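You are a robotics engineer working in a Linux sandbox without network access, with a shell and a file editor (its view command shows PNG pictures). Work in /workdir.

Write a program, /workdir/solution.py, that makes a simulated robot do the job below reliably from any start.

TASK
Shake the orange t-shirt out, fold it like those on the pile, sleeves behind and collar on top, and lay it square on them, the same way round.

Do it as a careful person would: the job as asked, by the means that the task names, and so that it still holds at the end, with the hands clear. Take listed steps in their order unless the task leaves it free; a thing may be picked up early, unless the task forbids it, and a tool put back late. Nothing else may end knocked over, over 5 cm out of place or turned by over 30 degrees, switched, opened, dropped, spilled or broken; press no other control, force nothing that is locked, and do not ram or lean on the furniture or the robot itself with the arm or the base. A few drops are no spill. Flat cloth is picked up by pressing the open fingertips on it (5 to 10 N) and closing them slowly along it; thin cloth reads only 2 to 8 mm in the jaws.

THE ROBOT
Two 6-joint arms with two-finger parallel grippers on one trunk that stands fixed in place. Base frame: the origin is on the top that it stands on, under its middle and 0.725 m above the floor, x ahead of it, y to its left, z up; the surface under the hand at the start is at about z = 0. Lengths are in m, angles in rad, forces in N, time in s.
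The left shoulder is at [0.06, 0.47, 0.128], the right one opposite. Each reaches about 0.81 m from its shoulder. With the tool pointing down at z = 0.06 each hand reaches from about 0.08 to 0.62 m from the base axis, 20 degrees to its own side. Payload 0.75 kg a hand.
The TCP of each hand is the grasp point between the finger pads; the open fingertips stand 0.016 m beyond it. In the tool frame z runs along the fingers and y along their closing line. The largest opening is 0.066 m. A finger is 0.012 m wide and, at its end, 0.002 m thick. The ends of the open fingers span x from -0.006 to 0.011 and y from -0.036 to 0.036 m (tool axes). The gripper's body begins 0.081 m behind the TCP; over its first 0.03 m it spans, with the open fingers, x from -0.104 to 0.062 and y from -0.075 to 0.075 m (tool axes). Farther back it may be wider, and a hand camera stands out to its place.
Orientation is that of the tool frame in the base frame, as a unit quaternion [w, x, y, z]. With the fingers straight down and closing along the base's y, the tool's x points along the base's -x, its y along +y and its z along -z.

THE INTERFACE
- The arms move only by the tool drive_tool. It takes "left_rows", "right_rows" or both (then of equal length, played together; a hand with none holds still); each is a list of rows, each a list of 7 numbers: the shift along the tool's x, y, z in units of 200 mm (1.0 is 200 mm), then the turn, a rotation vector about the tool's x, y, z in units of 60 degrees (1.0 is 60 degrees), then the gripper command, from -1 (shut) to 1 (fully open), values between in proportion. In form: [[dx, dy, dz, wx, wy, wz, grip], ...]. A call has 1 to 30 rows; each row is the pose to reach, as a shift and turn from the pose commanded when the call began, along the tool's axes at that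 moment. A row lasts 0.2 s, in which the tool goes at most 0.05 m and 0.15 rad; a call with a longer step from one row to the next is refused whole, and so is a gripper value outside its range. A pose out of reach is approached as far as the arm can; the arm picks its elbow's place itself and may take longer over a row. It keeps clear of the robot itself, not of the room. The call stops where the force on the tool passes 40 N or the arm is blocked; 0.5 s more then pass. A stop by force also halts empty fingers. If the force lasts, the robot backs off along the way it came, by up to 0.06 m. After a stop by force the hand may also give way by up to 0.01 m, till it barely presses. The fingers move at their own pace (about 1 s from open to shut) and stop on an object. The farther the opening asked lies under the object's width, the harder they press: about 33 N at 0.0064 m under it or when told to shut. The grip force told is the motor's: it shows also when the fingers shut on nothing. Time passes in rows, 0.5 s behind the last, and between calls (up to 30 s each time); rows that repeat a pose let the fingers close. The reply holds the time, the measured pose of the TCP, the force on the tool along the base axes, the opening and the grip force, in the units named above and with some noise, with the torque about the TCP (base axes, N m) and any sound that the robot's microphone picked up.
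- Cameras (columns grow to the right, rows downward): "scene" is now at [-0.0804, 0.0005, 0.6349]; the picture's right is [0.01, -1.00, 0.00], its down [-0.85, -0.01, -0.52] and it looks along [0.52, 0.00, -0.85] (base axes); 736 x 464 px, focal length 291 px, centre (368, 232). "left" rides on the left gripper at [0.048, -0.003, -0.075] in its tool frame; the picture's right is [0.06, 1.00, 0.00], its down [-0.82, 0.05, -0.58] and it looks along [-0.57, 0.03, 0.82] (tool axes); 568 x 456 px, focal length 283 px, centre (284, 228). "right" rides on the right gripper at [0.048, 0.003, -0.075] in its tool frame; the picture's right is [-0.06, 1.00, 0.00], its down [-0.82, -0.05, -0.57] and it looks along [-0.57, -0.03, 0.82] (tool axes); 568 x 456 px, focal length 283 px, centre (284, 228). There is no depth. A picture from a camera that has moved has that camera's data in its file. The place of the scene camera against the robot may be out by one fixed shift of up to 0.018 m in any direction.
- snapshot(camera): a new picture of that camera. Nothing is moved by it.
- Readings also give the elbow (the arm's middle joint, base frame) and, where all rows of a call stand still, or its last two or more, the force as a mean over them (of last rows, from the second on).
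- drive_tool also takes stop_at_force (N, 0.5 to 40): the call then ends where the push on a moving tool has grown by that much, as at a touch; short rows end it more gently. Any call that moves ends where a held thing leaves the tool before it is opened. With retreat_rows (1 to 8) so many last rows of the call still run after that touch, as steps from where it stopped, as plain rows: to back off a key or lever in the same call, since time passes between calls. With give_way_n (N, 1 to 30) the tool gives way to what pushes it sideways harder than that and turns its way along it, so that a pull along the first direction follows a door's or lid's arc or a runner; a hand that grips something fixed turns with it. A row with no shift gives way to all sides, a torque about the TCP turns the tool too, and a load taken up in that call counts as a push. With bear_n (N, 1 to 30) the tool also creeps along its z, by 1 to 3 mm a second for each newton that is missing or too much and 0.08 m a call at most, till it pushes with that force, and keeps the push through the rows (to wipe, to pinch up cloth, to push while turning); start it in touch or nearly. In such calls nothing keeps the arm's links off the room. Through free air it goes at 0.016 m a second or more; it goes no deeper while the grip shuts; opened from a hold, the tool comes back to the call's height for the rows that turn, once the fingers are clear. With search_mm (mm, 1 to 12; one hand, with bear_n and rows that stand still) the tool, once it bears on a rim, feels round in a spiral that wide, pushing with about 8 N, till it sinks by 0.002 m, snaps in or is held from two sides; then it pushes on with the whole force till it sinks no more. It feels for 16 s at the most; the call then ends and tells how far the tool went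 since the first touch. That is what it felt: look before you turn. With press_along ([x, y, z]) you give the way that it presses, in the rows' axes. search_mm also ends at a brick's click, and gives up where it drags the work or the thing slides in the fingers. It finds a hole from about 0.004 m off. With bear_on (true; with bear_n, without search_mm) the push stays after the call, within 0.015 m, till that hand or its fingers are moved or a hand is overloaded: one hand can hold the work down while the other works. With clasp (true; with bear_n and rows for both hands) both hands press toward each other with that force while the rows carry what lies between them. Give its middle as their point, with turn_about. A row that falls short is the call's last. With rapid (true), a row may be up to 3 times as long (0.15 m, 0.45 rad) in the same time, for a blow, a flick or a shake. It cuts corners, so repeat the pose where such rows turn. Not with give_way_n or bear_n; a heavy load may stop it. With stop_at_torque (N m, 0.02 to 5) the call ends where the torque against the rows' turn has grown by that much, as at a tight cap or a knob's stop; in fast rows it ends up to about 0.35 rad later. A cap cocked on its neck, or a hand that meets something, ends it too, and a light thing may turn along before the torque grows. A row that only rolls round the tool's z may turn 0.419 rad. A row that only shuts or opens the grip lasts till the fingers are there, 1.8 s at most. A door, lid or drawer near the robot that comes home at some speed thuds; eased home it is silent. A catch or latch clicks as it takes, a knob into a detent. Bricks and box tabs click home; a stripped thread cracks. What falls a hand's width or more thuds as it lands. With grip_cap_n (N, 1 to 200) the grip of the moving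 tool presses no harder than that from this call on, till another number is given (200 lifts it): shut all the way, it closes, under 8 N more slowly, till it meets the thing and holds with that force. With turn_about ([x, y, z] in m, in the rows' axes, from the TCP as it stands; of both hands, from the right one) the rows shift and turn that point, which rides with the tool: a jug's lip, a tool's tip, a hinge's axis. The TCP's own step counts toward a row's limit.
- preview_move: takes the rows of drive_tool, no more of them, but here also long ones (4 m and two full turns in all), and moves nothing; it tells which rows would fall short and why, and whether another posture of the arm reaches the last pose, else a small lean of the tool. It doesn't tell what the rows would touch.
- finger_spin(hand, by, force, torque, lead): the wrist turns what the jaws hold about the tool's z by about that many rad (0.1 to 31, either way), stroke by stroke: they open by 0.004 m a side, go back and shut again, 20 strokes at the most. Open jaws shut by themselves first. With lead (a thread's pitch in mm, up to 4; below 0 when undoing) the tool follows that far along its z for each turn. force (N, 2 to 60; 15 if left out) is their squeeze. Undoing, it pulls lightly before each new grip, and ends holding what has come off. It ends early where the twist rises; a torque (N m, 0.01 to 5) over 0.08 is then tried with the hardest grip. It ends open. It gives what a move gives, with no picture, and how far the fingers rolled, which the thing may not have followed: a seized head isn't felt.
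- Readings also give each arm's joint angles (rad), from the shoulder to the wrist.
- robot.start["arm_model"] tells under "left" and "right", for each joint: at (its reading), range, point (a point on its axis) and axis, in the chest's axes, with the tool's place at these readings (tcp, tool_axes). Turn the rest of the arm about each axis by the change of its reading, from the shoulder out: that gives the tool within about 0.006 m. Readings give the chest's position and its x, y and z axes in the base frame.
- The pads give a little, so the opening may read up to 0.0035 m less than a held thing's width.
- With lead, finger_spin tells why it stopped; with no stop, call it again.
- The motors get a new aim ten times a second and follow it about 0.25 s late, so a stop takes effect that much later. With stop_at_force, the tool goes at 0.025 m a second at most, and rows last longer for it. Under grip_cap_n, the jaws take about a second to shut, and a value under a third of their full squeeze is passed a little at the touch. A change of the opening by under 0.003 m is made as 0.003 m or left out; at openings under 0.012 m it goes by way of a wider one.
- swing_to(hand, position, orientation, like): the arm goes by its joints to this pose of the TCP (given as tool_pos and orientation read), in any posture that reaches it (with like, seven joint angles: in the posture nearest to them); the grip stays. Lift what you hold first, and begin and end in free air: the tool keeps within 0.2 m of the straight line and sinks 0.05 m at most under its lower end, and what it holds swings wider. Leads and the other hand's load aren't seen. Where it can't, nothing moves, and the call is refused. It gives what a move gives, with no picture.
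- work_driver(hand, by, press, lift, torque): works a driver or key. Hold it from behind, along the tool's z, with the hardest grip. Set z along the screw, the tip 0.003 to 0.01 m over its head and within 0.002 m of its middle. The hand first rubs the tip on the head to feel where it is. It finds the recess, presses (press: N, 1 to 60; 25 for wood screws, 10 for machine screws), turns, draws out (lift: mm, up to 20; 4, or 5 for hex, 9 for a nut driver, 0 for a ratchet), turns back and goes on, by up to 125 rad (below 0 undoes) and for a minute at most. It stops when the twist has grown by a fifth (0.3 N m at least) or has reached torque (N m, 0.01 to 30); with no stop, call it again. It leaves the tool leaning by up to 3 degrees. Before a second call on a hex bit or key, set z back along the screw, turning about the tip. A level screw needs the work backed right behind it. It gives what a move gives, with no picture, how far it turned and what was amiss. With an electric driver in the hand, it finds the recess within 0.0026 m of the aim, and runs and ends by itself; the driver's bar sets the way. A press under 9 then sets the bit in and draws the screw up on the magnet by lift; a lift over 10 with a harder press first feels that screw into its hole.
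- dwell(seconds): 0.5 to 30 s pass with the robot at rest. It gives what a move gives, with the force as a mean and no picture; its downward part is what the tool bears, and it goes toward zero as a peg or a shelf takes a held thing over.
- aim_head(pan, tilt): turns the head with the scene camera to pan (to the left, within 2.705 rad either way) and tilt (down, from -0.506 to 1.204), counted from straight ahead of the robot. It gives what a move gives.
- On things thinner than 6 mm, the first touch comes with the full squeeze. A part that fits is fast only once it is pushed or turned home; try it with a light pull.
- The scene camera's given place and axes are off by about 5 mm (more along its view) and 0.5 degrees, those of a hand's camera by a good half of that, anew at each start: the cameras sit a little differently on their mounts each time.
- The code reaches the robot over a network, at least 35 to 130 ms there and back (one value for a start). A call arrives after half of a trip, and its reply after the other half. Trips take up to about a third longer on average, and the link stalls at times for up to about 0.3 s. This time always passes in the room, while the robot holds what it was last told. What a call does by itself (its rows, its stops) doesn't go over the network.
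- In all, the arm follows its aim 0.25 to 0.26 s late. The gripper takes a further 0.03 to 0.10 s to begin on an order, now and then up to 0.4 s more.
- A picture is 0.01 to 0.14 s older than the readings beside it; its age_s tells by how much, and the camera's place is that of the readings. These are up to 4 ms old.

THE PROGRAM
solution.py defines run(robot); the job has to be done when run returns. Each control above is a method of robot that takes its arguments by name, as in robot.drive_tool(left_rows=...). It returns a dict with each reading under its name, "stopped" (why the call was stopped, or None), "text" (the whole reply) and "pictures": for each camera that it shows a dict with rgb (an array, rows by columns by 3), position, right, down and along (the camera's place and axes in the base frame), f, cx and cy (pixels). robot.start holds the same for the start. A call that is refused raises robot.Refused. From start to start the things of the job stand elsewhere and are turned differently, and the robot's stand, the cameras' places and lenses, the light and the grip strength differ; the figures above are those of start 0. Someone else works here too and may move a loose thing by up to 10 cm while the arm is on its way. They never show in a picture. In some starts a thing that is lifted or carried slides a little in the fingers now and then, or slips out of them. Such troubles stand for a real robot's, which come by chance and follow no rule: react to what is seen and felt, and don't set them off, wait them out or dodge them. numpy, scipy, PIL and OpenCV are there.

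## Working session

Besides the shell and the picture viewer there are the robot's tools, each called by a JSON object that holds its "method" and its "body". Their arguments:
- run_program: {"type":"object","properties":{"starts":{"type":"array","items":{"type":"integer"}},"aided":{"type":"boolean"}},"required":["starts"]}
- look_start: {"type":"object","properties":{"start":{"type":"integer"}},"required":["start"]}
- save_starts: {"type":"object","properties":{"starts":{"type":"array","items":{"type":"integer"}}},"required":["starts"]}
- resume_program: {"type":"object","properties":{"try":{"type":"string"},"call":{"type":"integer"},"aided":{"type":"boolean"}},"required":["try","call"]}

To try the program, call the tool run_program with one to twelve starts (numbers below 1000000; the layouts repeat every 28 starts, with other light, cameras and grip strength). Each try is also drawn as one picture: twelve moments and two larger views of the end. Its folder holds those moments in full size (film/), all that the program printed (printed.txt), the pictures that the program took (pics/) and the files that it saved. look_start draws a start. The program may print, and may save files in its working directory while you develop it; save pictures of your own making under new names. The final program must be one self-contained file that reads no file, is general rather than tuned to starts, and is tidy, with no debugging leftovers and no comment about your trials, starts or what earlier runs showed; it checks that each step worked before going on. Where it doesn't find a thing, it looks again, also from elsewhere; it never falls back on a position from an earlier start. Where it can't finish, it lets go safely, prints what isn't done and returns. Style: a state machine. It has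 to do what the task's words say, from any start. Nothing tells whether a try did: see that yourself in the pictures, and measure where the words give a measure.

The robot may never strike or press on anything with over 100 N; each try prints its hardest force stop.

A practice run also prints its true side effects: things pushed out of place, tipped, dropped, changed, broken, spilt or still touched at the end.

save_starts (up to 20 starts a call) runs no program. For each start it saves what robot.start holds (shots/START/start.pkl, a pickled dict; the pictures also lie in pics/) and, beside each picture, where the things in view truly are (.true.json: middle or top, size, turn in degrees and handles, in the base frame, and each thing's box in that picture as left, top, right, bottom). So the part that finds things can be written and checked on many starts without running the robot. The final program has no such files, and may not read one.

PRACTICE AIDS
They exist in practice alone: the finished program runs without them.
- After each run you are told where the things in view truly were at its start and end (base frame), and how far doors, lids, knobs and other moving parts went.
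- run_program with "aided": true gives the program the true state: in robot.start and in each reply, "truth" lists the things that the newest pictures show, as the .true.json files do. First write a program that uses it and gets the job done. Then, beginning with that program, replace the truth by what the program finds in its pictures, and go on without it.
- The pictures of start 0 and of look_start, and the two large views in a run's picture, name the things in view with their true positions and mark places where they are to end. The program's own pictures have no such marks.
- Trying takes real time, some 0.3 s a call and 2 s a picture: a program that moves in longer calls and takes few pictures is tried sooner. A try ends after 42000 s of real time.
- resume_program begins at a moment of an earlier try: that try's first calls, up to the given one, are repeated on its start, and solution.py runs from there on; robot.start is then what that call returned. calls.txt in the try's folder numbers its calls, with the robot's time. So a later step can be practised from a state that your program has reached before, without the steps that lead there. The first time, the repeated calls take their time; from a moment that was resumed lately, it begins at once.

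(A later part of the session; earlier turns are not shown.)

```bash
cd /workdir; cat dev/job.py
```

```text
# ---------------------------------------------------------------- the job

R = math.radians
SHOULDER_HOLD = 0.087   # the holds for the side fold lie this far from the shirt's middle
HEM_HOLD = 0.071
SLEEVE_SPAN = 0.445     # spans between the fingertips that leave the cloth just taut
DIAGONAL_SPAN = 0.384
HELD_LENGTH = 0.362
LAY_LINE = R(70)        # bearing of the line between the hands when the collar is laid out
STRIP = Frame(np.array([0.234, -0.004]), R(62))     # where the shirt is folded to a strip; s runs toward the hem
STRIP_WIDTH = 0.162     # less than the pile's, for the side folds open a little when they are let go and when they hang
STRIP_INSET = 0.041     # the holds at the strip's middle lie this far inside its edges
STRIP_HEIGHTS = (0.004, 0.012)  # heights between which the cloth's outline lies
PACKET_HEIGHTS = (0.046, 0.066)
NECK_PARALLAX = 0.004           # on the pile the collar stands a little higher and so seems to lie farther right
ALIKE = (0.0, -math.pi)         # the twist that has both hands face the same way, so that they fit close together
PINCH_LEANS = (0.68, -0.03)     # how far the left and the right hand then lean toward the other
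DRAPE_LEANS = (0.75, -0.05)
DRAPE_BOW = -0.2                # the lean of both along the pile as they lay the fold down
PARKED = {h: pose_for(h, [0.2, SIDE[h] * 0.4, 0.24]) for h in HANDS}
HEAD_AIMS = ((0.1, 1.08), (-0.4, 0.95), (0.7, 0.95))
BOTH_PLIES = 0.0031     # the jaws read this much or more on the front and the back of the shirt together
WITH_FLAP = 0.0048      # and this much with a side that is folded under them
FULL_HANG = 0.58        # from this height the shirt hangs clear of the table by any hold
MOST_REPEATS = 2
MOST_TROUBLES = 12
NEAT = 0.019            # a shirt with no greater flaw than this is let go at once
TOLERANCE = 0.025
FUSSY_TIME = 600        # so long a doubtful fold is reason enough to begin anew
PATIENCE = 900          # and so long any real trouble is


def far_tip(points, way, radius):
    """A spot just inside the cloth's farthest corner along a way."""
    if not len(points):
        raise Trouble('the shirt is not in view')
    tip = points[np.argmax(points @ way)]
    return points[np.linalg.norm(points - tip, axis=1) < radius].mean(0)


def pinch_pose(hand, xy, heading=None):
    return pose_for(hand, at(xy, TIP + 0.009), heading, level=True)


def abreast(frame, span, s, z, inward, lean=0.0):
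    """Both hands side by side across a frame, their jaws closing along it."""
    return stretched(frame.xy(0, s), frame.yaw + math.pi / 2, span, z, inward, lean * direction(frame.yaw), ALIKE)


def corrected(poses, errors):
    return {h: q.moved(-at(errors[h], 0.0)) for h, q in poses.items()}


def find_shoulder(shape):
    """The shirt's frame by its near shoulder and cuff, or by its collar if that lies flat too; None if neither does."""
    sleeve = shape.match([SHOULDER_LINE, CUFF_LINE], LAY_LINE + R(142), R(27), near=(0.15, 0.05), within=0.08)
    collar = shape.match([NECK_LINE, SHOULDER_LINE], sleeve.frame.yaw, R(8), near=sleeve.frame.xy(0.051, -0.023), within=0.025)
    log('YOKE', sleeve.quality, collar.quality, math.degrees(sleeve.frame.yaw), sleeve.frame.local(collar.frame.origin))  #dev
    if collar.quality > 0.94 and abs(collar.frame.yaw - sleeve.frame.yaw) < R(9):
        return collar.frame
    return sleeve.frame if sleeve.quality > 0.87 and sleeve.frame.yaw < LAY_LINE + R(168) else None


def neck_offset(shape, frame, s):
    """How far to the right of a frame's middle line the neck lies, at the end that is near s."""
    neck = shape.match([NECK_LINE], frame.yaw + math.pi, R(15), near=frame.xy(0, s), within=0.05)
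    return frame.local(neck.frame.origin)[0]


def expect(holds, otherwise):
    if not holds:
        raise Trouble(otherwise)


class Job:
    """The state machine: each state does one step, checks it and returns the next state."""

    def __init__(self, robot):
        self.robot = robot
        self.arms = Arms(robot)
        self.mounts = {h: mount_error(robot.start['pictures'][h], self.arms.measured(h)) for h in HANDS}
        self.camera_shift = None
        self.pile = None
        self.hangs = []             # the hands and heights that the shirt is still to hang from
        self.turn_heights = None    # of the hem and the shoulder where the side fold turns back
        self.strip = None
        self.strip_neat = False
        self.strip_view = None
        self.pile_errors = None     # how far ahead of its reading each hand truly is on its way over the pile
        self.span = None            # between the holds on the strip
        self.aim = None             # the frame that the shirt is drawn along on the pile
        self.repeats = 0
        self.troubles = 0

    def step(self, state):
        """Runs one state and gives the next."""
        log('STATE', state.__name__)  #dev
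        try:
            following = state()
        except (Trouble, self.robot.Refused) as trouble:
            print(f'{state.__name__}: {trouble}')
            log('TROUBLE', trouble); self.peek('trouble')  #dev
            self.troubles += 1
            if state == self.give_up:
                self.arms.set_jaws(0.04, *HANDS)
                return None
            following = self.recover if self.within(PATIENCE) else self.give_up
        self.repeats = self.repeats + 1 if following == state else 0
        return following

    def within(self, seconds):
        return self.arms.reading['clock'] - self.robot.start['clock'] < seconds and self.troubles < MOST_TROUBLES

    def begin_from(self, hand, *heights):
        """Begins to sort the shirt out from this hand's hold; the hands take turns to hang it from these heights."""
        expect(self.within(PATIENCE), 'there is no time to begin anew')
        self.hangs = list(zip((hand, OTHER[hand], hand), heights))
        return self.find_tips

    def again(self, state, why):
        """The same step once more, with the holds as they are."""
        expect(self.repeats < MOST_REPEATS, why)
        print(f'{state.__name__}: {why}; once more')
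        log('AGAIN', why)  #dev
        return state

    # ---- looking

    def look(self):
        picture = self.robot.snapshot(camera='scene')['pictures']['scene']
        if self.camera_shift is None:
            self.camera_shift = camera_error(picture)
            log('CAM', self.camera_shift)  #dev
        return View(dict(picture, position=picture['position'] + self.camera_shift))

    def aim_head(self, pan, tilt):
        self.robot.aim_head(pan=pan, tilt=tilt)

    def search(self, find, what):
        """Looks for a thing; where it does not show, again with the hands out of the way and to either side."""
        found = find(self.look())
        if found is None:
            self.arms.move(speed=0.4, **PARKED)
            for aim in HEAD_AIMS:
                if found is None:
                    self.aim_head(*aim)
                    found = find(self.look())
            self.aim_head(*HEAD_AIMS[0])
        expect(found is not None, f'{what} is not to be seen within reach')
        return found

    def pile_gap(self, xy):
        beyond = abs(self.pile.frame.local(xy)) - (self.pile.width / 2, self.pile.length / 2)
        return np.linalg.norm(np.maximum(beyond, 0), axis=-1)

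    def find_middle(self, view):
        """A spot well inside the cloth and near its middle, off the pile if there is one."""
        shape = shirt_shape(view, [0.04])
        points = shape.points[shape.depth(shape.points) > 0.025]
        points = points[(abs(np.linalg.norm(points, axis=1) - 0.35) < 0.25) & (self.pile.frame.local(points)[:, 0] < 0.07)]
        if not len(points):
            return None
        on_pile = self.pile_gap(points) < 0.04
        return points[np.argmin(np.linalg.norm(points - shape.points.mean(0), axis=1) + on_pile)]

    def measure_packet(self, view):
        """The shirt on the pile: its offset, its worst flaws of place and of shape, and how well its collar's end fills a box."""
        pile = self.pile
        shape = shirt_shape(view, PACKET_HEIGHTS)
        expect(len(shape.points), 'the shirt is not in view')
        expect(view.shows_print(pile.frame, (-0.04, 0.08), 0.065), 'the front is not on top')
        astray = self.pile_gap(cell_to_xy(*np.nonzero(view.pile_mask()))) > 0.025
        expect(np.sum(astray) * MAP_STEP ** 2 < 0.001, 'the pile has been moved')
        box = np.percentile(pile.frame.local(shape.points), [0.1, 99.9], axis=0)
        (left, near), (right, far) = box - np.outer((-0.5, 0.5), (pile.width, pile.length + 0.012))
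        middle, neck = (left + right) / 2, neck_offset(shape, pile.frame, -pile.length / 2) - NECK_PARALLAX
        misplaced, misshapen = np.abs([left, right, near, far, 0.8 * neck]).max(), max(abs(right - left), abs(neck - middle))
        fill = np.sum(pile.frame.local(shape.points)[:, 1] < 0) * MAP_STEP ** 2 / (-box[0, 1] * (box[1, 0] - box[0, 0]))
        log('PACKET', np.array([left, right, near, far]), 'neck', neck, 'flaws', misplaced, misshapen, 'fill', fill, np.sum(astray))  #dev
        return Packet(np.array([(2 * middle + neck) / 3, near]), misplaced, misshapen, fill)

    # ---- handling

    def sight(self, poses, shape, colour):
        """Brings hands to these poses; gives each one's error by what its own camera shows of an outline."""
        self.arms.move(speed=0.2, **through(poses, poses))
        errors = {}
        for hand in poses:
            picture, pose = self.robot.snapshot(camera=hand)['pictures'][hand], self.arms.measured(hand)
            picture = dict(picture, position=picture['position'] + pose.rotation().apply(self.mounts[hand]))
            errors[hand] = hand_error(picture, pose.tips(), shape, colour)
        return errors

    def approach(self, poses, opening):
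        """Takes the empty hands up from the table and on to these poses."""
        arms = self.arms
        arms.move(speed=0.45, opening=dict.fromkeys(poses, opening),
                  **{h: [arms.raised(h, 0.07 * (arms.pose[h].p[2] < 0.09)), q] for h, q in poses.items()})

    def grab(self, hand, xy):
        """Takes hold of cloth that lies heaped or in many layers."""
        arms = self.arms
        height = 0.058 if self.pile_gap(xy) > 0.02 else PILE_HEIGHT + 0.026
        arms.move(speed=0.55, opening={hand: 0.042}, **{**PARKED, hand: pose_for(hand, at(xy, height + 0.072))})
        arms.move(**{hand: pose_for(hand, at(xy, height))})
        arms.set_jaws(0.0, hand)

    def take(self, poses, opening=0.04, shape=None):
        """Pinches the cloth up at these poses, exactly if its shape is given, and makes sure that each hand holds it."""
        arms = self.arms
        expect(all(self.pile_gap(q.p) > 0.022 for q in poses.values()), 'the spot to pinch is too near the pile')
        self.approach({h: q.moved(0.06 * UP) for h, q in poses.items()}, opening)
        if shape:
            above = {h: q.moved(at(-0.01 * direction(q.heading), 0.035)) for h, q in poses.items()}
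            poses = corrected(poses, self.sight(above, shape, ORANGE))
        arms.move(speed=0.2, **poses)
        arms.pinch(list(poses), 6.0)
        for hand, pose in poses.items():
            log('PINCH', hand, pose.p, arms.measured(hand).p, arms.width(hand))  #dev
            inward = 0.006 * direction(pose.heading) if shape else 0.01 * unit(arms.pose[OTHER[hand]].p - pose.p)
            for _ in range(2):
                if not arms.holds(hand) or (shape and arms.width(hand) < BOTH_PLIES):
                    pose = pose.moved(at(inward, 0.0))
                    arms.move(speed=0.2, opening={hand: opening + 0.008}, **{hand: [pose.moved(0.02 * UP)] * 5 + [pose]})
                    arms.pinch([hand], 8.0)
                    log('PINCH again', hand, pose.p, arms.measured(hand).p, arms.width(hand))  #dev
        self.expect_hold(*poses)

    def expect_hold(self, *hands):
        for hand in hands:
            expect(self.arms.holds(hand), f'the {hand} hand holds nothing')

    def let_go(self, *hands, opening=0.04, shift=(0.0, 0.0), to=PARKED):
        arms = self.arms
        arms.move(speed=0.4, opening=dict.fromkeys(hands, opening), jaws_first=True,
                  **{h: [arms.raised(h, 0.012, shift), arms.raised(h, 0.1 * (arms.pose[h].p[2] < 0.2), shift), to[h]]
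                     for h in hands})

    def shake_out(self, poses, times):
        """Lifts the shirt to these poses and shakes it."""
        rise = 0.11 * min(self.arms.pose[h].p[2] < 0.2 for h in poses)
        self.arms.move(speed=0.4, **through({h: self.arms.raised(h, rise) for h in poses}, poses))
        self.arms.shake(list(poses), -0.1 * UP, times)
        self.expect_hold(*poses)

    def over_pile(self, s, z, lean=0.0):
        return corrected(abreast(self.aim, self.span, s, z, DRAPE_LEANS, lean), self.pile_errors)

    # ---- states

    def survey(self):
        self.aim_head(*HEAD_AIMS[0])
        self.pile = self.search(find_pile, 'the pile')
        log('PILE', self.pile.frame.origin, math.degrees(self.pile.frame.yaw))  #dev
        return self.pick_up

    def pick_up(self):
        """Takes the shirt by its middle, however it lies."""
        middle = self.search(self.find_middle, 'the shirt')
        hand = 'left' if middle[1] > 0.4 * middle[0] - 0.2 else 'right'
        self.grab(hand, middle)
        if not self.arms.holds(hand):
            self.take({hand: pinch_pose(hand, middle)})
        return self.begin_from(hand, 0.42, FULL_HANG)

    def find_tips(self):
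        """Lets the shirt hang, lays it out in a line and takes its far end with the free hand."""
        arms = self.arms
        hand, height = self.hangs.pop(0)
        free, side = OTHER[hand], SIDE[hand]
        low = {h: arms.pose[h].p[2] < 0.15 for h in HANDS}
        aside = (0.0, -0.08 * side * (abs(arms.pose[free].p[1]) < 0.35))
        arms.move(speed=0.45, opening={free: 0.04}, jaws_first=True,
                  **{hand: [arms.raised(hand, 0.12 * low[hand]), pose_for(hand, [0.21, -side * 0.04, height])],
                     free: [arms.raised(free, 0.1 * low[free], aside), PARKED[free]]})
        arms.shake([hand], -0.12 * UP, 2)
        length = self.look().hanging_length(arms.measured(hand).p)
        log('LENGTH', length)  #dev
        if length == 0:
            arms.set_jaws(0.04, hand)
        self.expect_hold(hand)
        end = [0.21, side * 0.27, np.clip(length - 0.22, 0.06, height - 0.245)]
        arms.move(speed=0.3, **{hand: [pose_for(hand, [0.21, -side * 0.06, min(height, length + 0.03)]),
                                       pose_for(hand, end, lean=(0.0, -0.35 * side * (end[2] < 0.2)))]})
        self.expect_hold(hand)
        self.take({free: pinch_pose(free, far_tip(self.look().cloth_points(), [0, -side], 0.03))})
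        return self.find_tips if self.hangs else self.spread

    def spread(self):
        """Shakes the shirt out between its two tips and lays it down to see what they are."""
        self.arms.move(speed=0.4, **stretched([0.3, 0.085], R(90), 0.44, 0.39, 0.6))
        self.arms.shake(HANDS, -0.12 * UP, 2)
        self.peek('hang2')  #dev
        self.expect_hold(*HANDS)
        self.arms.move(speed=0.3, **through(stretched([0.42, 0.125], R(95), 0.434, 0.327, 0.6),
                                            stretched([0.16, 0.085], R(91), 0.41, 0.115, 0.4),
                                            stretched([0.145, 0.085], R(89), 0.42, 0.025, 0.3)))
        self.expect_hold(*HANDS)
        shape = shirt_shape(self.look())
        out, across = (shape.points - (0.145, 0.085)).T
        left, right = (np.max(out[abs(across - k) < 0.02], initial=0.0) for k in (0.105, -0.105))
        hem = shape.match([HEM_LINE], R(185), R(20), near=(0.36, 0.11), within=0.1)
        log('SPREAD', left, right, hem.quality)  #dev
        if min(left, right) > 0.235 or hem.quality > 0.85:
            return self.lay_by_sleeves
        return self.take_sleeve if left > right else self.change_hands

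    def take_sleeve(self):
        """The right hand has a sleeve and the left the hem: the left changes to the other sleeve."""
        self.let_go('left', opening=0.035)
        cuff = far_tip(self.look().cloth_points(), direction(R(28)), 0.045)
        self.take({'left': pinch_pose('left', cuff, R(-75))})
        return self.lay_by_sleeves

    def change_hands(self):
        """The left hand has the sleeve: it lays it down for the right one."""
        self.arms.move(speed=0.3, **through(stretched([0.2, 0.06], R(90), 0.42, 0.28, 0.4),
                                            stretched([0.22, -0.09], R(90), 0.42, 0.2, 0.2),
                                            stretched([0.22, -0.09], R(90), 0.42, 0.025, 0.1)))
        self.let_go(*HANDS, opening=0.035)
        self.take({'right': pinch_pose('right', far_tip(self.look().cloth_points(), [0, 1], 0.03))})
        return self.begin_from('right', FULL_HANG)

    def lay_by_sleeves(self):
        """Shakes the shirt out by its sleeves and draws it toward the robot, so that the hem lies flat."""
        span = min(SLEEVE_SPAN, self.arms.span() + 0.04)

        def line(out, z, inward):
            return stretched((0.41, 0.17) + out * direction(R(10)), R(100), span, z, inward)

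        self.shake_out(line(-0.05, 0.41, 0.6), 2)
        self.arms.move(speed=0.3, **through(line(0.02, 0.325, 0.5), line(-0.09, 0.285, 0.4), line(-0.26, 0.165, 0.1)))
        self.expect_hold(*HANDS)
        self.peek('hemheld')  #dev
        return self.take_hem

    def take_hem(self):
        """The left hand changes from its sleeve to the hem, on the line of the first side fold."""
        self.arms.move(speed=0.45, opening={'left': 0.04}, jaws_first=True, left=pose_for('left', [0.14, 0.32, 0.28]))
        shape = shirt_shape(self.look())
        corner, quality = shape.match([CORNER_LINE], R(200), R(22), near=(0.31, 0.25), within=0.09)
        log('HEM', quality, math.degrees(corner.yaw), corner.xy(CORNER_LINE[1]))  #dev
        expect(quality > 0.8 and abs(corner.yaw - R(200)) < R(22), 'no corner of the hem lies flat')
        way = direction(corner.yaw)
        spot = shape.edge(corner.xy(HEM_HOLD, -0.35), -way) + 0.028 * way
        self.take({'left': pinch_pose('left', spot, corner.yaw - 2 * math.pi)}, shape=shape)
        return self.lay_by_diagonal

    def lay_by_diagonal(self):
        """Shakes the shirt out by the hem and the far sleeve and draws it away, so that the collar lies flat."""
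        span, twist = min(DIAGONAL_SPAN, self.arms.span()), (R(-45), R(75 + 45 * self.repeats))
        ground = Frame(np.zeros(2), LAY_LINE)

        def line(out, z, inward):
            return stretched(ground.xy(out, 0.09), LAY_LINE, span, z, inward, twist=twist)

        self.shake_out(stretched(ground.xy(0.24, 0.15), LAY_LINE, 0.61 * span, 0.42, (0.3, 0.7), twist=twist, rise=0.71 * span), 3)
        self.shake_out(line(0.24, 0.44, 0.45), 2)
        self.peek('hangA')  #dev
        self.arms.move(speed=0.3, **line(0.085, 0.365, 0.45))
        self.arms.move(speed=0.24, **through(line(0.085, 0.325, 0.4), line(0.17, 0.275, 0.35),
                                             line(0.28, 0.19, 0.3), line(0.4, 0.09, 0.2)))
        self.expect_hold(*HANDS)
        if not find_shoulder(shirt_shape(self.look())) and not self.repeats:
            return self.again(self.lay_by_diagonal, 'the shoulder does not lie flat')
        return self.take_shoulder

    def take_shoulder(self):
        """The right hand changes from its sleeve to the shoulder, on the line of the first side fold."""
        self.let_go('right', to={'right': pose_for('right', [0.22, -0.28, 0.2], R(45))})
        view = self.look()
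        shape = shirt_shape(view)
        yoke = find_shoulder(shape)
        expect(yoke, 'no shoulder lies flat')
        log('SHOULDER', 1.0, math.degrees(yoke.yaw), yoke.origin)  #dev
        if not view.shows_print(yoke, (-0.21, -0.06), 0.004):
            print('take_shoulder: the back is on top; the shirt is taken by its other sleeve')
            log('AGAIN back up')  #dev
            self.take({'right': pinch_pose('right', yoke.xy(0.205, -0.152))})
            return self.begin_from('right', FULL_HANG)
        way = direction(yoke.yaw)
        spot = shape.edge(yoke.xy(SHOULDER_HOLD, -0.12), way) - 0.027 * way
        self.take({'right': pinch_pose('right', spot, yoke.yaw - math.pi - R(3))}, shape=shape)
        self.turn_heights = np.full(2, STRIP_WIDTH + 0.015)
        return self.fold_sides

    def fold_sides(self):
        """Held along one fold line, the shirt is laid there and back, which puts both sides and sleeves under it."""
        back = -STRIP.axes()[0]
        turn, rise = self.turn_heights.mean(), self.turn_heights[0] - self.turn_heights[1]

        def line(near, z, inward=(0.3, -0.2), lean=0.0, rise=0.0):
            leans = -lean * np.outer((0.35, 0.25), back)
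            return stretched(STRIP.origin + near * back, STRIP.yaw, HELD_LENGTH, z, inward, leans, rise=rise)

        self.shake_out(stretched(STRIP.origin + 0.045, STRIP.yaw, HELD_LENGTH, 0.44, 0.45), 3)
        self.arms.move(speed=0.3, **line(0.075, 0.365, (0.4, 0.0)))
        self.arms.move(speed=0.2, **through(line(0.075, 0.335, (0.4, 0.0)), line(0.02, 0.3),
                                            line(-0.06, turn + 0.05, rise=0.6 * rise), line(-0.135, turn, rise=rise)))
        self.arms.move(speed=0.2, **through(line(-0.07, turn - 0.03, lean=0.4), line(-0.02, 0.087, (0.1, 0.05), 0.9),
                                            line(0.027, 0.04, (0.1, 0.3), 1.0), line(0.082, 0.019, (0.1, 0.3), 1.0)))
        self.expect_hold(*HANDS)
        view = self.look()
        widths = shirt_shape(view, STRIP_HEIGHTS).band(Frame(STRIP.xy(0, 0.02), STRIP.yaw), 0.09).widths
        excess = np.polyval(np.polyfit(np.linspace(-0.07, 0.11, len(widths)), widths, 1), (0.15, -0.15)) - STRIP_WIDTH
        creases = max(view.creases(STRIP, *part, 0.012) for part in (((-0.02, 0.08), (-0.17, 0.0)), ((0.0, 0.1), (-0.2, -0.12))))
        log('HELD', widths, excess, 1e4 * creases, self.turn_heights)  #dev
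        if self.repeats < MOST_REPEATS and (creases > 2.5e-4 or any(abs(excess) > (0.012, 0.008))):
            self.turn_heights -= np.clip(0.7 * excess, -0.012, 0.012)
            return self.again(self.fold_sides, 'the sides are not folded evenly')
        expect((creases < 4e-4 and all(abs(excess) < 0.02)) or not self.within(PATIENCE), 'the sides do not fold evenly')
        self.let_go(*HANDS, opening=0.024, shift=0.018 * back)
        return self.check_strip

    def check_strip(self):
        """With the hands clear, judges the side folds."""
        view = self.strip_view = self.look()
        shape = shirt_shape(view, STRIP_HEIGHTS)
        strip = self.strip = shape.band(STRIP, 0.15)
        neck = neck_offset(shape, strip.frame, -strip.length / 2)
        creases = view.creases(strip.frame, (-0.08, 0.08), (-0.17, 0.18), 0.012)
        log('STRIP', strip.frame.origin, math.degrees(strip.frame.yaw), *strip[1:], 'neck', neck, 'creases', 1e4 * creases)  #dev
        expect(0.405 < strip.length < 0.45 and strip.ragged < 0.025 and min(strip.widths) > 0.14, 'the sides are not folded in')
        self.strip_neat = np.percentile(strip.widths, 75) < 0.182 and strip.ragged < 0.012 and abs(neck) < 0.017 and creases < 3.5e-4
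        self.span = np.clip(np.median(strip.widths) - 2 * STRIP_INSET, 0.08, 0.11)
        return self.gauge

    def gauge(self):
        """Sees where the pile stands now, and sights it from the way that the hands are to take over it."""
        def pile_and_shape(view):
            pile = find_pile(view)
            return pile and (pile, Silhouette(view.pile_mask(), PILE_OUTLINE))

        self.pile, shape = pile_and_shape(self.strip_view) or self.search(pile_and_shape, 'the pile')
        self.aim = Frame(self.pile.frame.xy(-0.002, -0.003), self.pile.frame.yaw)
        self.approach(abreast(self.aim, 0.1, -0.04, 0.17, DRAPE_LEANS), 0.056)
        sightings = [self.sight(abreast(self.aim, 0.1, s, z, DRAPE_LEANS, part * DRAPE_BOW), shape, TEAL)
                     for s, z, part in ((0.02, 0.13, 0.65), (0.1, 0.1, 1.0))]
        way = direction(self.aim.yaw)
        self.pile_errors = {h: way * np.mean([errors[h] @ way for errors in sightings]) for h in HANDS}
        log('GAUGE', *(1e3 * self.aim.axes() @ e for errors in sightings for e in errors.values()))  #dev
        return self.take_strip

    def take_strip(self):
        """Pinches the strip square across its middle, through both of the sides that lie under it."""
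        spot = Frame(self.strip.frame.xy(0, 0.003), self.strip.frame.yaw)
        self.approach(abreast(spot, 0.1, 0.0, 0.13, PINCH_LEANS), 0.056)
        printed = Silhouette(self.strip_view.cloth_mask([0.01]), 0.01)
        errors = self.sight(abreast(spot, 0.1, 0.0, 0.09, PINCH_LEANS), printed, ORANGE)
        log('ERRORS', *(1e3 * spot.axes() @ e for e in errors.values()))  #dev

        def holds(z):
            return corrected(abreast(spot, self.span, 0.0, z, PINCH_LEANS), errors)

        self.take(holds(0.012), 0.056)
        for _ in range(2):
            missed = [h for h in HANDS if self.arms.width(h) < WITH_FLAP]
            if missed:
                log('THIN', missed)  #dev
                self.arms.move(speed=0.2, opening=dict.fromkeys(HANDS, 0.056), jaws_first=True, **holds(0.04))
                spot = Frame(spot.xy(-0.006 * sum(SIDE[h] for h in missed), 0), spot.yaw)
                self.span += 0.012 * len(missed)
                self.take(holds(0.012), 0.056)
        log('HOLDS', *(1e3 * spot.local(self.arms.measured(h).tips()[:2] + errors[h]) for h in HANDS))  #dev
        self.span += 0.01
        self.arms.move(speed=0.24, **holds(0.29))
        self.expect_hold(*HANDS)
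        self.peek('hangP')  #dev
        expect(self.strip_neat or not self.within(FUSSY_TIME), 'the sides are not folded neatly')
        return self.drape

    def drape(self):
        """Draws the two hanging halves over the pile, from its near end to its far one, the collar's half on top."""
        arms, pile = self.arms, self.pile
        across = at(self.aim.axes()[0], 0.0)
        arms.move(speed=0.2, **self.over_pile(-0.145, 0.29))
        for s, z, part in ((-0.135, 0.252, 0.0), (-0.065, 0.185, 0.25), (0.02, 0.112, 0.65), (0.088, 0.058, 1.0)):
            arms.follow(0.16, across, **self.over_pile(s, z, part * DRAPE_BOW))
            log('AT', *(np.append(self.aim.local(arms.measured(h).tips()[:2] + self.pile_errors[h]), arms.measured(h).tips()[2]) for h in HANDS), self.span)  #dev
            if z > 0.25 and not self.repeats: self.peek('ready')  #dev
        self.expect_hold(*HANDS)
        packet = self.measure_packet(self.look())
        if packet.misplaced > NEAT > packet.misshapen and not self.repeats:
            arms.move(speed=0.2, **through(self.over_pile(0.05, 0.115, 0.7 * DRAPE_BOW),
                                           self.over_pile(-0.02, 0.2, 0.3 * DRAPE_BOW), self.over_pile(-0.1, 0.275)))
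            self.aim = Frame(self.aim.xy(np.clip(packet.offset * (-0.8, -0.5), -0.015, 0.015)), self.aim.yaw)
            return self.again(self.drape, 'the shirt does not lie square on the pile')
        if V.get('reject', 0) > 0: V['reject'] -= 1; raise Trouble('forced')  #dev
        flaw, fill = (NEAT + 0.001, 0.875) if self.within(FUSSY_TIME) else (TOLERANCE - 0.001, 0.84)
        neat = max(packet.misplaced, packet.misshapen) < flaw and packet.fill > fill
        expect(neat or not self.within(PATIENCE), 'the shirt does not lie neatly on the pile')
        self.let_go(*HANDS, opening=0.03, shift=0.025 * direction(pile.frame.yaw))
        return self.inspect

    def inspect(self):
        """With the hands clear, compares the shirt with the pile under it."""
        view = self.look()
        packet = self.measure_packet(view)
        creases = view.creases(self.pile.frame, (-0.085, 0.085), (-0.06, 0.1), 0.062)
        if V.get('back', 0) > 0: V['back'] -= 1; creases = 1  #dev
        if max(packet.misplaced, packet.misshapen) < TOLERANCE - 0.002 * self.within(FUSSY_TIME) and packet.fill > 0.84 and creases < 5e-4:
            print('The shirt is shaken out, folded and laid on the pile.')
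            return None
        expect(self.within(PATIENCE), 'the shirt does not lie smooth and square on the pile')
        print('inspect: the shirt does not lie smooth and square on the pile; it is taken off again')
        log('AGAIN take back')  #dev
        self.grab('left', self.pile.frame.xy(-0.05, 0.07))
        return self.recover

    def recover(self):
        """Goes on from whatever hold is left, or picks the shirt up anew."""
        if self.pile is None:
            return self.survey
        holding = [h for h in HANDS if self.arms.holds(h)][:1]
        self.let_go(*(h for h in HANDS if h not in holding))
        return self.begin_from(holding[0], FULL_HANG, FULL_HANG, FULL_HANG) if holding else self.pick_up

    def give_up(self):
        """Lays down what is still held and takes the hands away."""
        print('Not done: the shirt does not lie neatly folded on the pile.')
        for hand in HANDS:
            if self.arms.holds(hand) and not self.arms.holds(OTHER[hand]):
                self.arms.move(speed=0.3, **{OTHER[hand]: PARKED[OTHER[hand]],
                                             hand: [self.arms.raised(hand, 0.1), pose_for(hand, [0.22, SIDE[hand] * 0.05, 0.3]),
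                                                    pose_for(hand, [0.22, SIDE[hand] * 0.12, 0.06])]})
            self.let_go(hand)
        return None

    def peek(self, tag): log('TAG', tag); self.robot.snapshot(camera='scene')  #dev


def run(robot):
    robot = dev_start(robot)  #dev
    job = Job(robot)
    robot.arms = job.arms  #dev
    state = job.survey
    while state:
        state = job.step(state)
```

```bash
cd /workdir; cat dev/head.py dev/lib.py
```

```text
"""Shakes a t-shirt out, folds it and lays it on a pile of folded ones.

Hanging the shirt from one hand after the other finds its tips. From them the hands work their way to two
holds on the line of the first side fold, at the hem and at the shoulder. Laying the shirt there and back
from these holds folds both sides and sleeves under. The strip is then pinched at its middle, so that it
hangs folded in half, and is drawn over the pile. Lengths are in m, angles in rad.
"""
import math
from collections import namedtuple

import cv2
import numpy as np
from scipy.ndimage import binary_fill_holes, map_coordinates
from scipy.optimize import least_squares
from scipy.spatial.transform import Rotation

HANDS = ('left', 'right')
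OTHER = {'left': 'right', 'right': 'left'}
SIDE = {'left': 1.0, 'right': -1.0}
SHOULDER = {'left': np.array([0.06, 0.47, 0.128]), 'right': np.array([0.06, -0.47, 0.128])}
WRIST_TO_TCP = 0.2
WRIST_REACH = 0.58
TIP = 0.016
FULL_OPENING = 0.066
PRESS_CREEP = 0.0025    # a soft arm stretches by this much when it presses down
DOWN = Rotation.from_matrix(np.diag([-1.0, 1.0, -1.0]))
UP = np.array([0.0, 0.0, 1.0])


class Trouble(Exception):
    """A step did not work; the state machine lets go and looks again."""


def unit(v):
    return np.asarray(v, float) / max(np.linalg.norm(v), 1e-9)


def direction(angle):
    return np.array([math.cos(angle), math.sin(angle)])


def bearing(v):
    return math.atan2(v[1], v[0])


def wrap(angle, period=2 * math.pi):
    return (angle + period / 2) % period - period / 2


def at(xy, z):
    return np.array([xy[0], xy[1], z], float)


# ---------------------------------------------------------------- arms

class Pose(namedtuple('Pose', 'p heading lean')):
    """TCP place, heading of the hand (across its closing line) and lean of the fingers."""

    def rotation(self):
        return (Rotation.from_rotvec([self.lean[1], -self.lean[0], 0.0])
                * Rotation.from_euler('z', self.heading) * DOWN)

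    def wrist(self):
        return self.p - WRIST_TO_TCP * self.rotation().apply(UP)

    def tips(self):
        return self.p + TIP * self.rotation().apply(UP)

    def moved(self, shift):
        return Pose(self.p + shift, self.heading, self.lean)

    def blend(self, other, t):
        return Pose(*(a + t * (b - a) for a, b in zip(self, other)))

    @staticmethod
    def of(p, rotation, near):
        z = rotation.apply(UP)
        lean = unit(z[:2]) * math.acos(np.clip(-z[2], -1, 1))
        twist = Rotation.from_rotvec([lean[1], -lean[0], 0.0]).inv() * rotation * DOWN.inv()
        return Pose(np.array(p, float), near + wrap(twist.as_rotvec()[2] - near), lean)


def outward(hand, p):
    return bearing(np.asarray(p)[:2] - SHOULDER[hand][:2])


def nearest_heading(hand, p, line):
    """The heading along a line that asks the least turn of the wrist."""
    return outward(hand, p) + wrap(line - outward(hand, p), math.pi)


def pose_for(hand, p, heading=None, level=False, least=0.0, lean=(0.0, 0.0)):
    """The most upright pose that reaches p; with level, both fingertips are equally high."""
    p = np.asarray(p, float)
    radial = outward(hand, p)
    heading = radial if heading is None else heading
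    way = direction(nearest_heading(hand, p, heading) if level else radial)
    leans = lean + np.arange(least, 1.6, 0.02)[:, None] * way
    angles = np.linalg.norm(leans, axis=1, keepdims=True)
    wrists = p - WRIST_TO_TCP * np.hstack([leans * np.sinc(angles / math.pi), -np.cos(angles)])
    spans = np.linalg.norm(wrists - SHOULDER[hand], axis=1)
    return Pose(p, heading, leans[np.argmax(spans <= max(WRIST_REACH, spans.min()))])


def tips_at(hand, point, heading, lean):
    """The pose that puts the fingertips at a point."""
    pose = pose_for(hand, point + TIP * UP, heading, lean=lean)
    return pose_for(hand, point - TIP * pose.rotation().apply(UP), heading, lean=lean)


def stretched(middle, line, span, z, inward=0.3, lean=(0.0, 0.0), twist=(0.0, 0.0), rise=0.0):
    """Both hands facing each other on a line; its bearing and its rise run from the right hand to the left."""
    way = direction(line)
    headings = np.add((line - math.pi, line), twist)
    return {h: tips_at(h, at(middle, z) + SIDE[h] / 2 * at(span * way, rise), heading, tilt - SIDE[h] * bow * way)
            for h, heading, bow, tilt in zip(HANDS, headings, np.broadcast_to(inward, 2), np.broadcast_to(lean, (2, 2)))}


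def through(*steps):
    return {h: [step[h] for step in steps] for h in steps[0]}


# Balls (x, y, z, radius) in the tool frame that together enclose a hand.
HAND_BALLS = np.array([(0, 0, -0.005, 0.02), (0, 0, -0.045, 0.035), (0, 0.043, -0.1, 0.034), (0, -0.043, -0.1, 0.034),
                       (-0.078, 0, -0.12, 0.034), (0.045, 0, -0.08, 0.02), (0, 0, -0.15, 0.04), (0, 0, -0.2, 0.04)])
LINK = 0.303
POST_RADIUS = 0.025


def hull(hand, pose):
    """The centres and radii of balls that enclose a hand and its forearm."""
    reach = pose.wrist() - SHOULDER[hand]
    rise = unit(np.cross(np.cross(reach, UP), reach)) * math.sqrt(max(LINK ** 2 - reach @ reach / 4, 0.0))
    forearm = np.linspace(SHOULDER[hand] + reach / 2 + rise, pose.wrist(), 6)
    centres = np.vstack([pose.p + pose.rotation().apply(HAND_BALLS[:, :3]), forearm])
    return centres, np.append(HAND_BALLS[:, 3], np.full(len(forearm), 0.04))


def clearance(poses):
    """The least gap between the two arms, and between either and the camera's post."""
    (a, ra), (b, rb) = (hull(h, poses[h]) for h in HANDS)
    between = np.linalg.norm(a[:, None] - b, axis=2) - ra[:, None] - rb
    post = np.linalg.norm(np.vstack([a, b])[:, :2], axis=1) - np.append(ra, rb) - POST_RADIUS
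    return min(between.min(), post.min())


def grip_value(opening):
    return float(np.clip(2 * opening / FULL_OPENING - 1, -1, 1))


class Arms:
    """Moves the hands through absolute poses by keeping track of the commanded ones."""

    def __init__(self, robot):
        self.robot = robot
        self.reading = dict(robot.start)
        self.pose = {h: self.measured(h) for h in HANDS}
        self.opening = {h: FULL_OPENING if self.width(h) > 0.03 else 0.0 for h in HANDS}

    def measured(self, hand):
        w, x, y, z = self.reading[hand + '_orientation']
        p = self.reading[hand + '_tool_pos']
        return Pose.of(p, Rotation.from_quat([x, y, z, w]), outward(hand, p))

    def width(self, hand):
        return self.reading[hand + '_width']

    def holds(self, hand):
        return self.opening[hand] == 0 and 0.001 <= self.width(hand) < 0.03

    def span(self):
        """The distance between the fingertips of the two hands."""
        return np.linalg.norm(self.pose['left'].tips() - self.pose['right'].tips())

    def raised(self, hand, by, shift=(0.0, 0.0)):
        pose = self.pose[hand]
        return pose_for(hand, pose.p + at(shift, by), pose.heading, lean=pose.lean)

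    def call(self, rows, **options):
        """One drive_tool call; rows maps a hand to its (pose, opening) list."""
        arguments = {}
        for hand, path in rows.items():
            origin, back = self.pose[hand].p, self.pose[hand].rotation().inv()
            arguments[hand + '_rows'] = [
                [*map(float, back.apply(q.p - origin) / 0.2),
                 *map(float, (back * q.rotation()).as_rotvec() / (math.pi / 3)), grip_value(opening)]
                for q, opening in path]
        reply = self.robot.drive_tool(**arguments, **options)
        self.reading.update(reply)
        for hand, path in rows.items():
            self.pose[hand], self.opening[hand] = path[-1]
            now = self.measured(hand)
            if reply['stopped']:
                self.pose[hand] = now
            elif 'bear_n' in options:
                self.pose[hand] = Pose(now.p - 0.004 * UP, *self.pose[hand][1:])
            elif np.linalg.norm(now.p - self.pose[hand].p) > 0.025:
                self.pose[hand] = now
        return reply['stopped']

    def move(self, speed=0.24, opening=None, jaws_first=False, **routes):
        """Takes each named hand through its poses; both pass their n-th pose together."""
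        routes = {h: list(r) if isinstance(r, list) else [r] for h, r in routes.items()}
        count = max(map(len, routes.values()))
        routes = {h: r + r[-1:] * (count - len(r)) for h, r in routes.items()}
        opening = {h: (opening or {}).get(h, self.opening[h]) for h in routes}
        step = 0.2 * speed
        turn = min(0.42, max(0.14, 3.3 * step))
        rapid = step > 0.049
        if not rapid:
            turn = 0.14
        rows, last = {h: [(self.pose[h], opening[h])] * jaws_first for h in routes}, dict(self.pose)
        for k in range(count):
            n = max(max(np.linalg.norm(r[k].p - last[h].p) / step,
                        (abs(r[k].heading - last[h].heading) + np.linalg.norm(r[k].lean - last[h].lean)) / turn)
                    for h, r in routes.items())
            n = max(1, math.ceil(n))
            for h, r in routes.items():
                rows[h] += [(last[h].blend(r[k], (i + 1) / n), opening[h]) for i in range(n)]
                last[h] = r[k]
        total = len(next(iter(rows.values())))
        gaps = [clearance({**self.pose, **{h: r[i][0] for h, r in rows.items()}}) for i in range(total)]
        if min(gaps) < min(0.004, clearance(self.pose) - 0.002):
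            log('GAPS', np.array(gaps))  #dev
            raise Trouble('no room for the hand')
        for i in range(0, total, 30):
            stop = self.call({h: r[i:i + 30] for h, r in rows.items()}, **({'rapid': True} if rapid else {}))
            if stop:
                raise Trouble(stop)

    def follow(self, speed, slack, **poses):
        """Moves on to these poses, aiming beyond them by what the soft joints trail, except along slack."""
        lags = {h: self.pose[h].p - self.measured(h).p for h in poses}
        common = np.mean(list(lags.values()), axis=0)
        self.move(speed, **{h: q.moved(0.85 * (lags[h] - (lags[h] - common) @ slack * slack)) for h, q in poses.items()})

    def set_jaws(self, opening, *hands):
        for _ in range(3):
            if not self.call({h: [(self.pose[h], opening)] for h in hands}):
                break

    def shake(self, hands, stroke, times):
        rows = {}
        for h in hands:
            rest = self.pose[h]
            rows[h] = [(q, 0.0) for q in [rest.moved(stroke), rest] * times + [rest]]
        stop = self.call(rows, rapid=True)
        if stop:
            raise Trouble(stop)

    def pinch(self, hands, force=6.0):
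        """Presses the open fingertips on the cloth under them and closes them slowly."""
        opening = self.opening[hands[0]]
        down = unit(sum(self.pose[h].rotation().inv().apply(-UP) for h in hands)).tolist()
        openings = [opening] * 4 + list(np.linspace(opening, 0, 5))
        aims = {}
        for hand in hands:
            pose = self.pose[hand]
            lag = (pose.p - self.measured(hand).p)[:2]
            aims[hand] = pose.moved(at(lag - PRESS_CREEP * direction(outward(hand, pose.p)), 0.0))
        if self.call({h: [(aims[h], k) for k in openings] for h in hands}, bear_n=force, press_along=down):
            self.set_jaws(0.0, *hands)


# ---------------------------------------------------------------- pictures

MAP_STEP = 0.002
MAP_X = (-0.25, 0.8)
MAP_Y = (-0.6, 0.6)
PILE_HEIGHT = 0.042
PILE_OUTLINE = 0.038    # the height of its top shirt's outline


def project(picture, points):
    d = np.asarray(points, float) - picture['position']
    depth = np.maximum(d @ picture['along'], 1e-6)
    return np.stack([picture['cx'] - 0.5 + picture['f'] * (d @ picture['right']) / depth,
                     picture['cy'] - 0.5 + picture['f'] * (d @ picture['down']) / depth], -1)


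def sample(image, picture, points):
    uv = np.clip(project(picture, points), -1e4, 1e4).astype(np.float32)
    return cv2.remap(image, uv[..., 0], uv[..., 1], cv2.INTER_LINEAR)


def map_points(z):
    xs, ys = np.arange(*MAP_X, MAP_STEP), np.arange(*MAP_Y, MAP_STEP)
    return np.stack(np.broadcast_arrays(xs[:, None], ys[None, :], z), -1)


def cell_to_xy(rows, columns):
    return np.stack([MAP_X[0] + MAP_STEP * np.asarray(rows), MAP_Y[0] + MAP_STEP * np.asarray(columns)], -1)


class View:
    """A picture with its colours balanced on the table top."""

    def __init__(self, picture):
        self.picture = picture
        rgb = picture['rgb'].astype(np.float32)
        near = sample(rgb, picture, map_points(0.0)[150:330:4, 170:430:4]).reshape(-1, 3)
        grey = near[(near.max(1) < 1.45 * near.min(1))]
        grey = grey[grey.sum(1) > np.median(grey.sum(1))] if len(grey) > 20 else np.full((1, 3), 140.0)
        self.rgb = rgb / np.median(grey, 0).astype(np.float32)
        r, g, b = cv2.split(cv2.GaussianBlur(self.rgb, (0, 0), 0.6))
        self.orange = (r - g) / (r + g + b + 0.12)
        self.teal = (g - r) / (r + g + b + 0.12)
        self.yellow = (g - b) / (r + g + b + 0.12)
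        self.shade = np.log(r + 0.01)

    def patch(self, image, frame, across, along, z):
        """One of this view's images on a level rectangle of a frame."""
        ts = np.stack(np.meshgrid(np.arange(*across, MAP_STEP), np.arange(*along, MAP_STEP)), -1)
        return sample(image, self.picture, np.dstack([frame.xy(ts), np.full(ts.shape[:2], z)]))

    def shows_print(self, frame, along, z):
        """Whether the print of the shirt's front shows near the middle line of a frame."""
        yellow, orange = (self.patch(image, frame, (-0.05, 0.05), along, z) for image in (self.yellow, self.orange))
        return np.sum((yellow > 0.15) & (orange < 0.15) & (orange > -0.03)) * MAP_STEP ** 2 > 1.5e-4

    def creases(self, frame, across, along, z):
        """The area of the sharp dark lines in the cloth on a rectangle."""
        shade, orange = (self.patch(image, frame, across, along, z) for image in (self.shade, self.orange))
        cloth = cv2.erode((orange > 0.8 * np.median(orange)).astype(np.uint8), np.ones((7, 7), np.uint8))
        shade = np.where(cloth, shade, np.median(shade))
        dark = cv2.GaussianBlur(shade, (0, 0), 6) - cv2.GaussianBlur(shade, (0, 0), 1.2) > 0.12
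        return np.sum(dark * cloth) * MAP_STEP ** 2

    def cloth_mask(self, heights):
        """The cells of the map that look orange at each of these heights."""
        mask = np.all([sample(self.orange, self.picture, map_points(z)) > 0.11 for z in heights], axis=0)
        mask = cv2.morphologyEx(mask.astype(np.uint8), cv2.MORPH_OPEN, np.ones((2, 2), np.uint8))
        _, labels, stats, _ = cv2.connectedComponentsWithStats(mask)
        keep = stats[:, cv2.CC_STAT_AREA] > 120
        keep[0] = False
        return keep[labels].astype(np.uint8)

    def pile_mask(self):
        """The cells of the map that show the top shirt of the pile."""
        mask = (sample(self.teal, self.picture, map_points(PILE_OUTLINE)) > 0.09).astype(np.uint8)
        return cv2.morphologyEx(mask, cv2.MORPH_OPEN, np.ones((5, 5), np.uint8))

    def cloth_points(self, z=0.004):
        return cell_to_xy(*np.nonzero(self.cloth_mask([z])))

    def hanging_length(self, p):
        """How far the cloth hangs below the point p; 0 if nothing hangs there."""
        zs = np.arange(min(p[2] - 0.06, 0.42), -0.02, -0.005)
        across = np.arange(-0.08, 0.08, 0.004)
        sheet = np.stack(np.broadcast_arrays(p[0], p[1] + across[None, :], zs[:, None]), -1)
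        filled = (sample(self.orange, self.picture, sheet) > 0.11).any(1)
        if not filled[:8].any():
            return 0.0
        gaps = np.nonzero(~filled & (np.arange(len(zs)) > np.argmax(filled)))[0]
        return p[2] - (zs[gaps[0]] if len(gaps) else 0.0)
```

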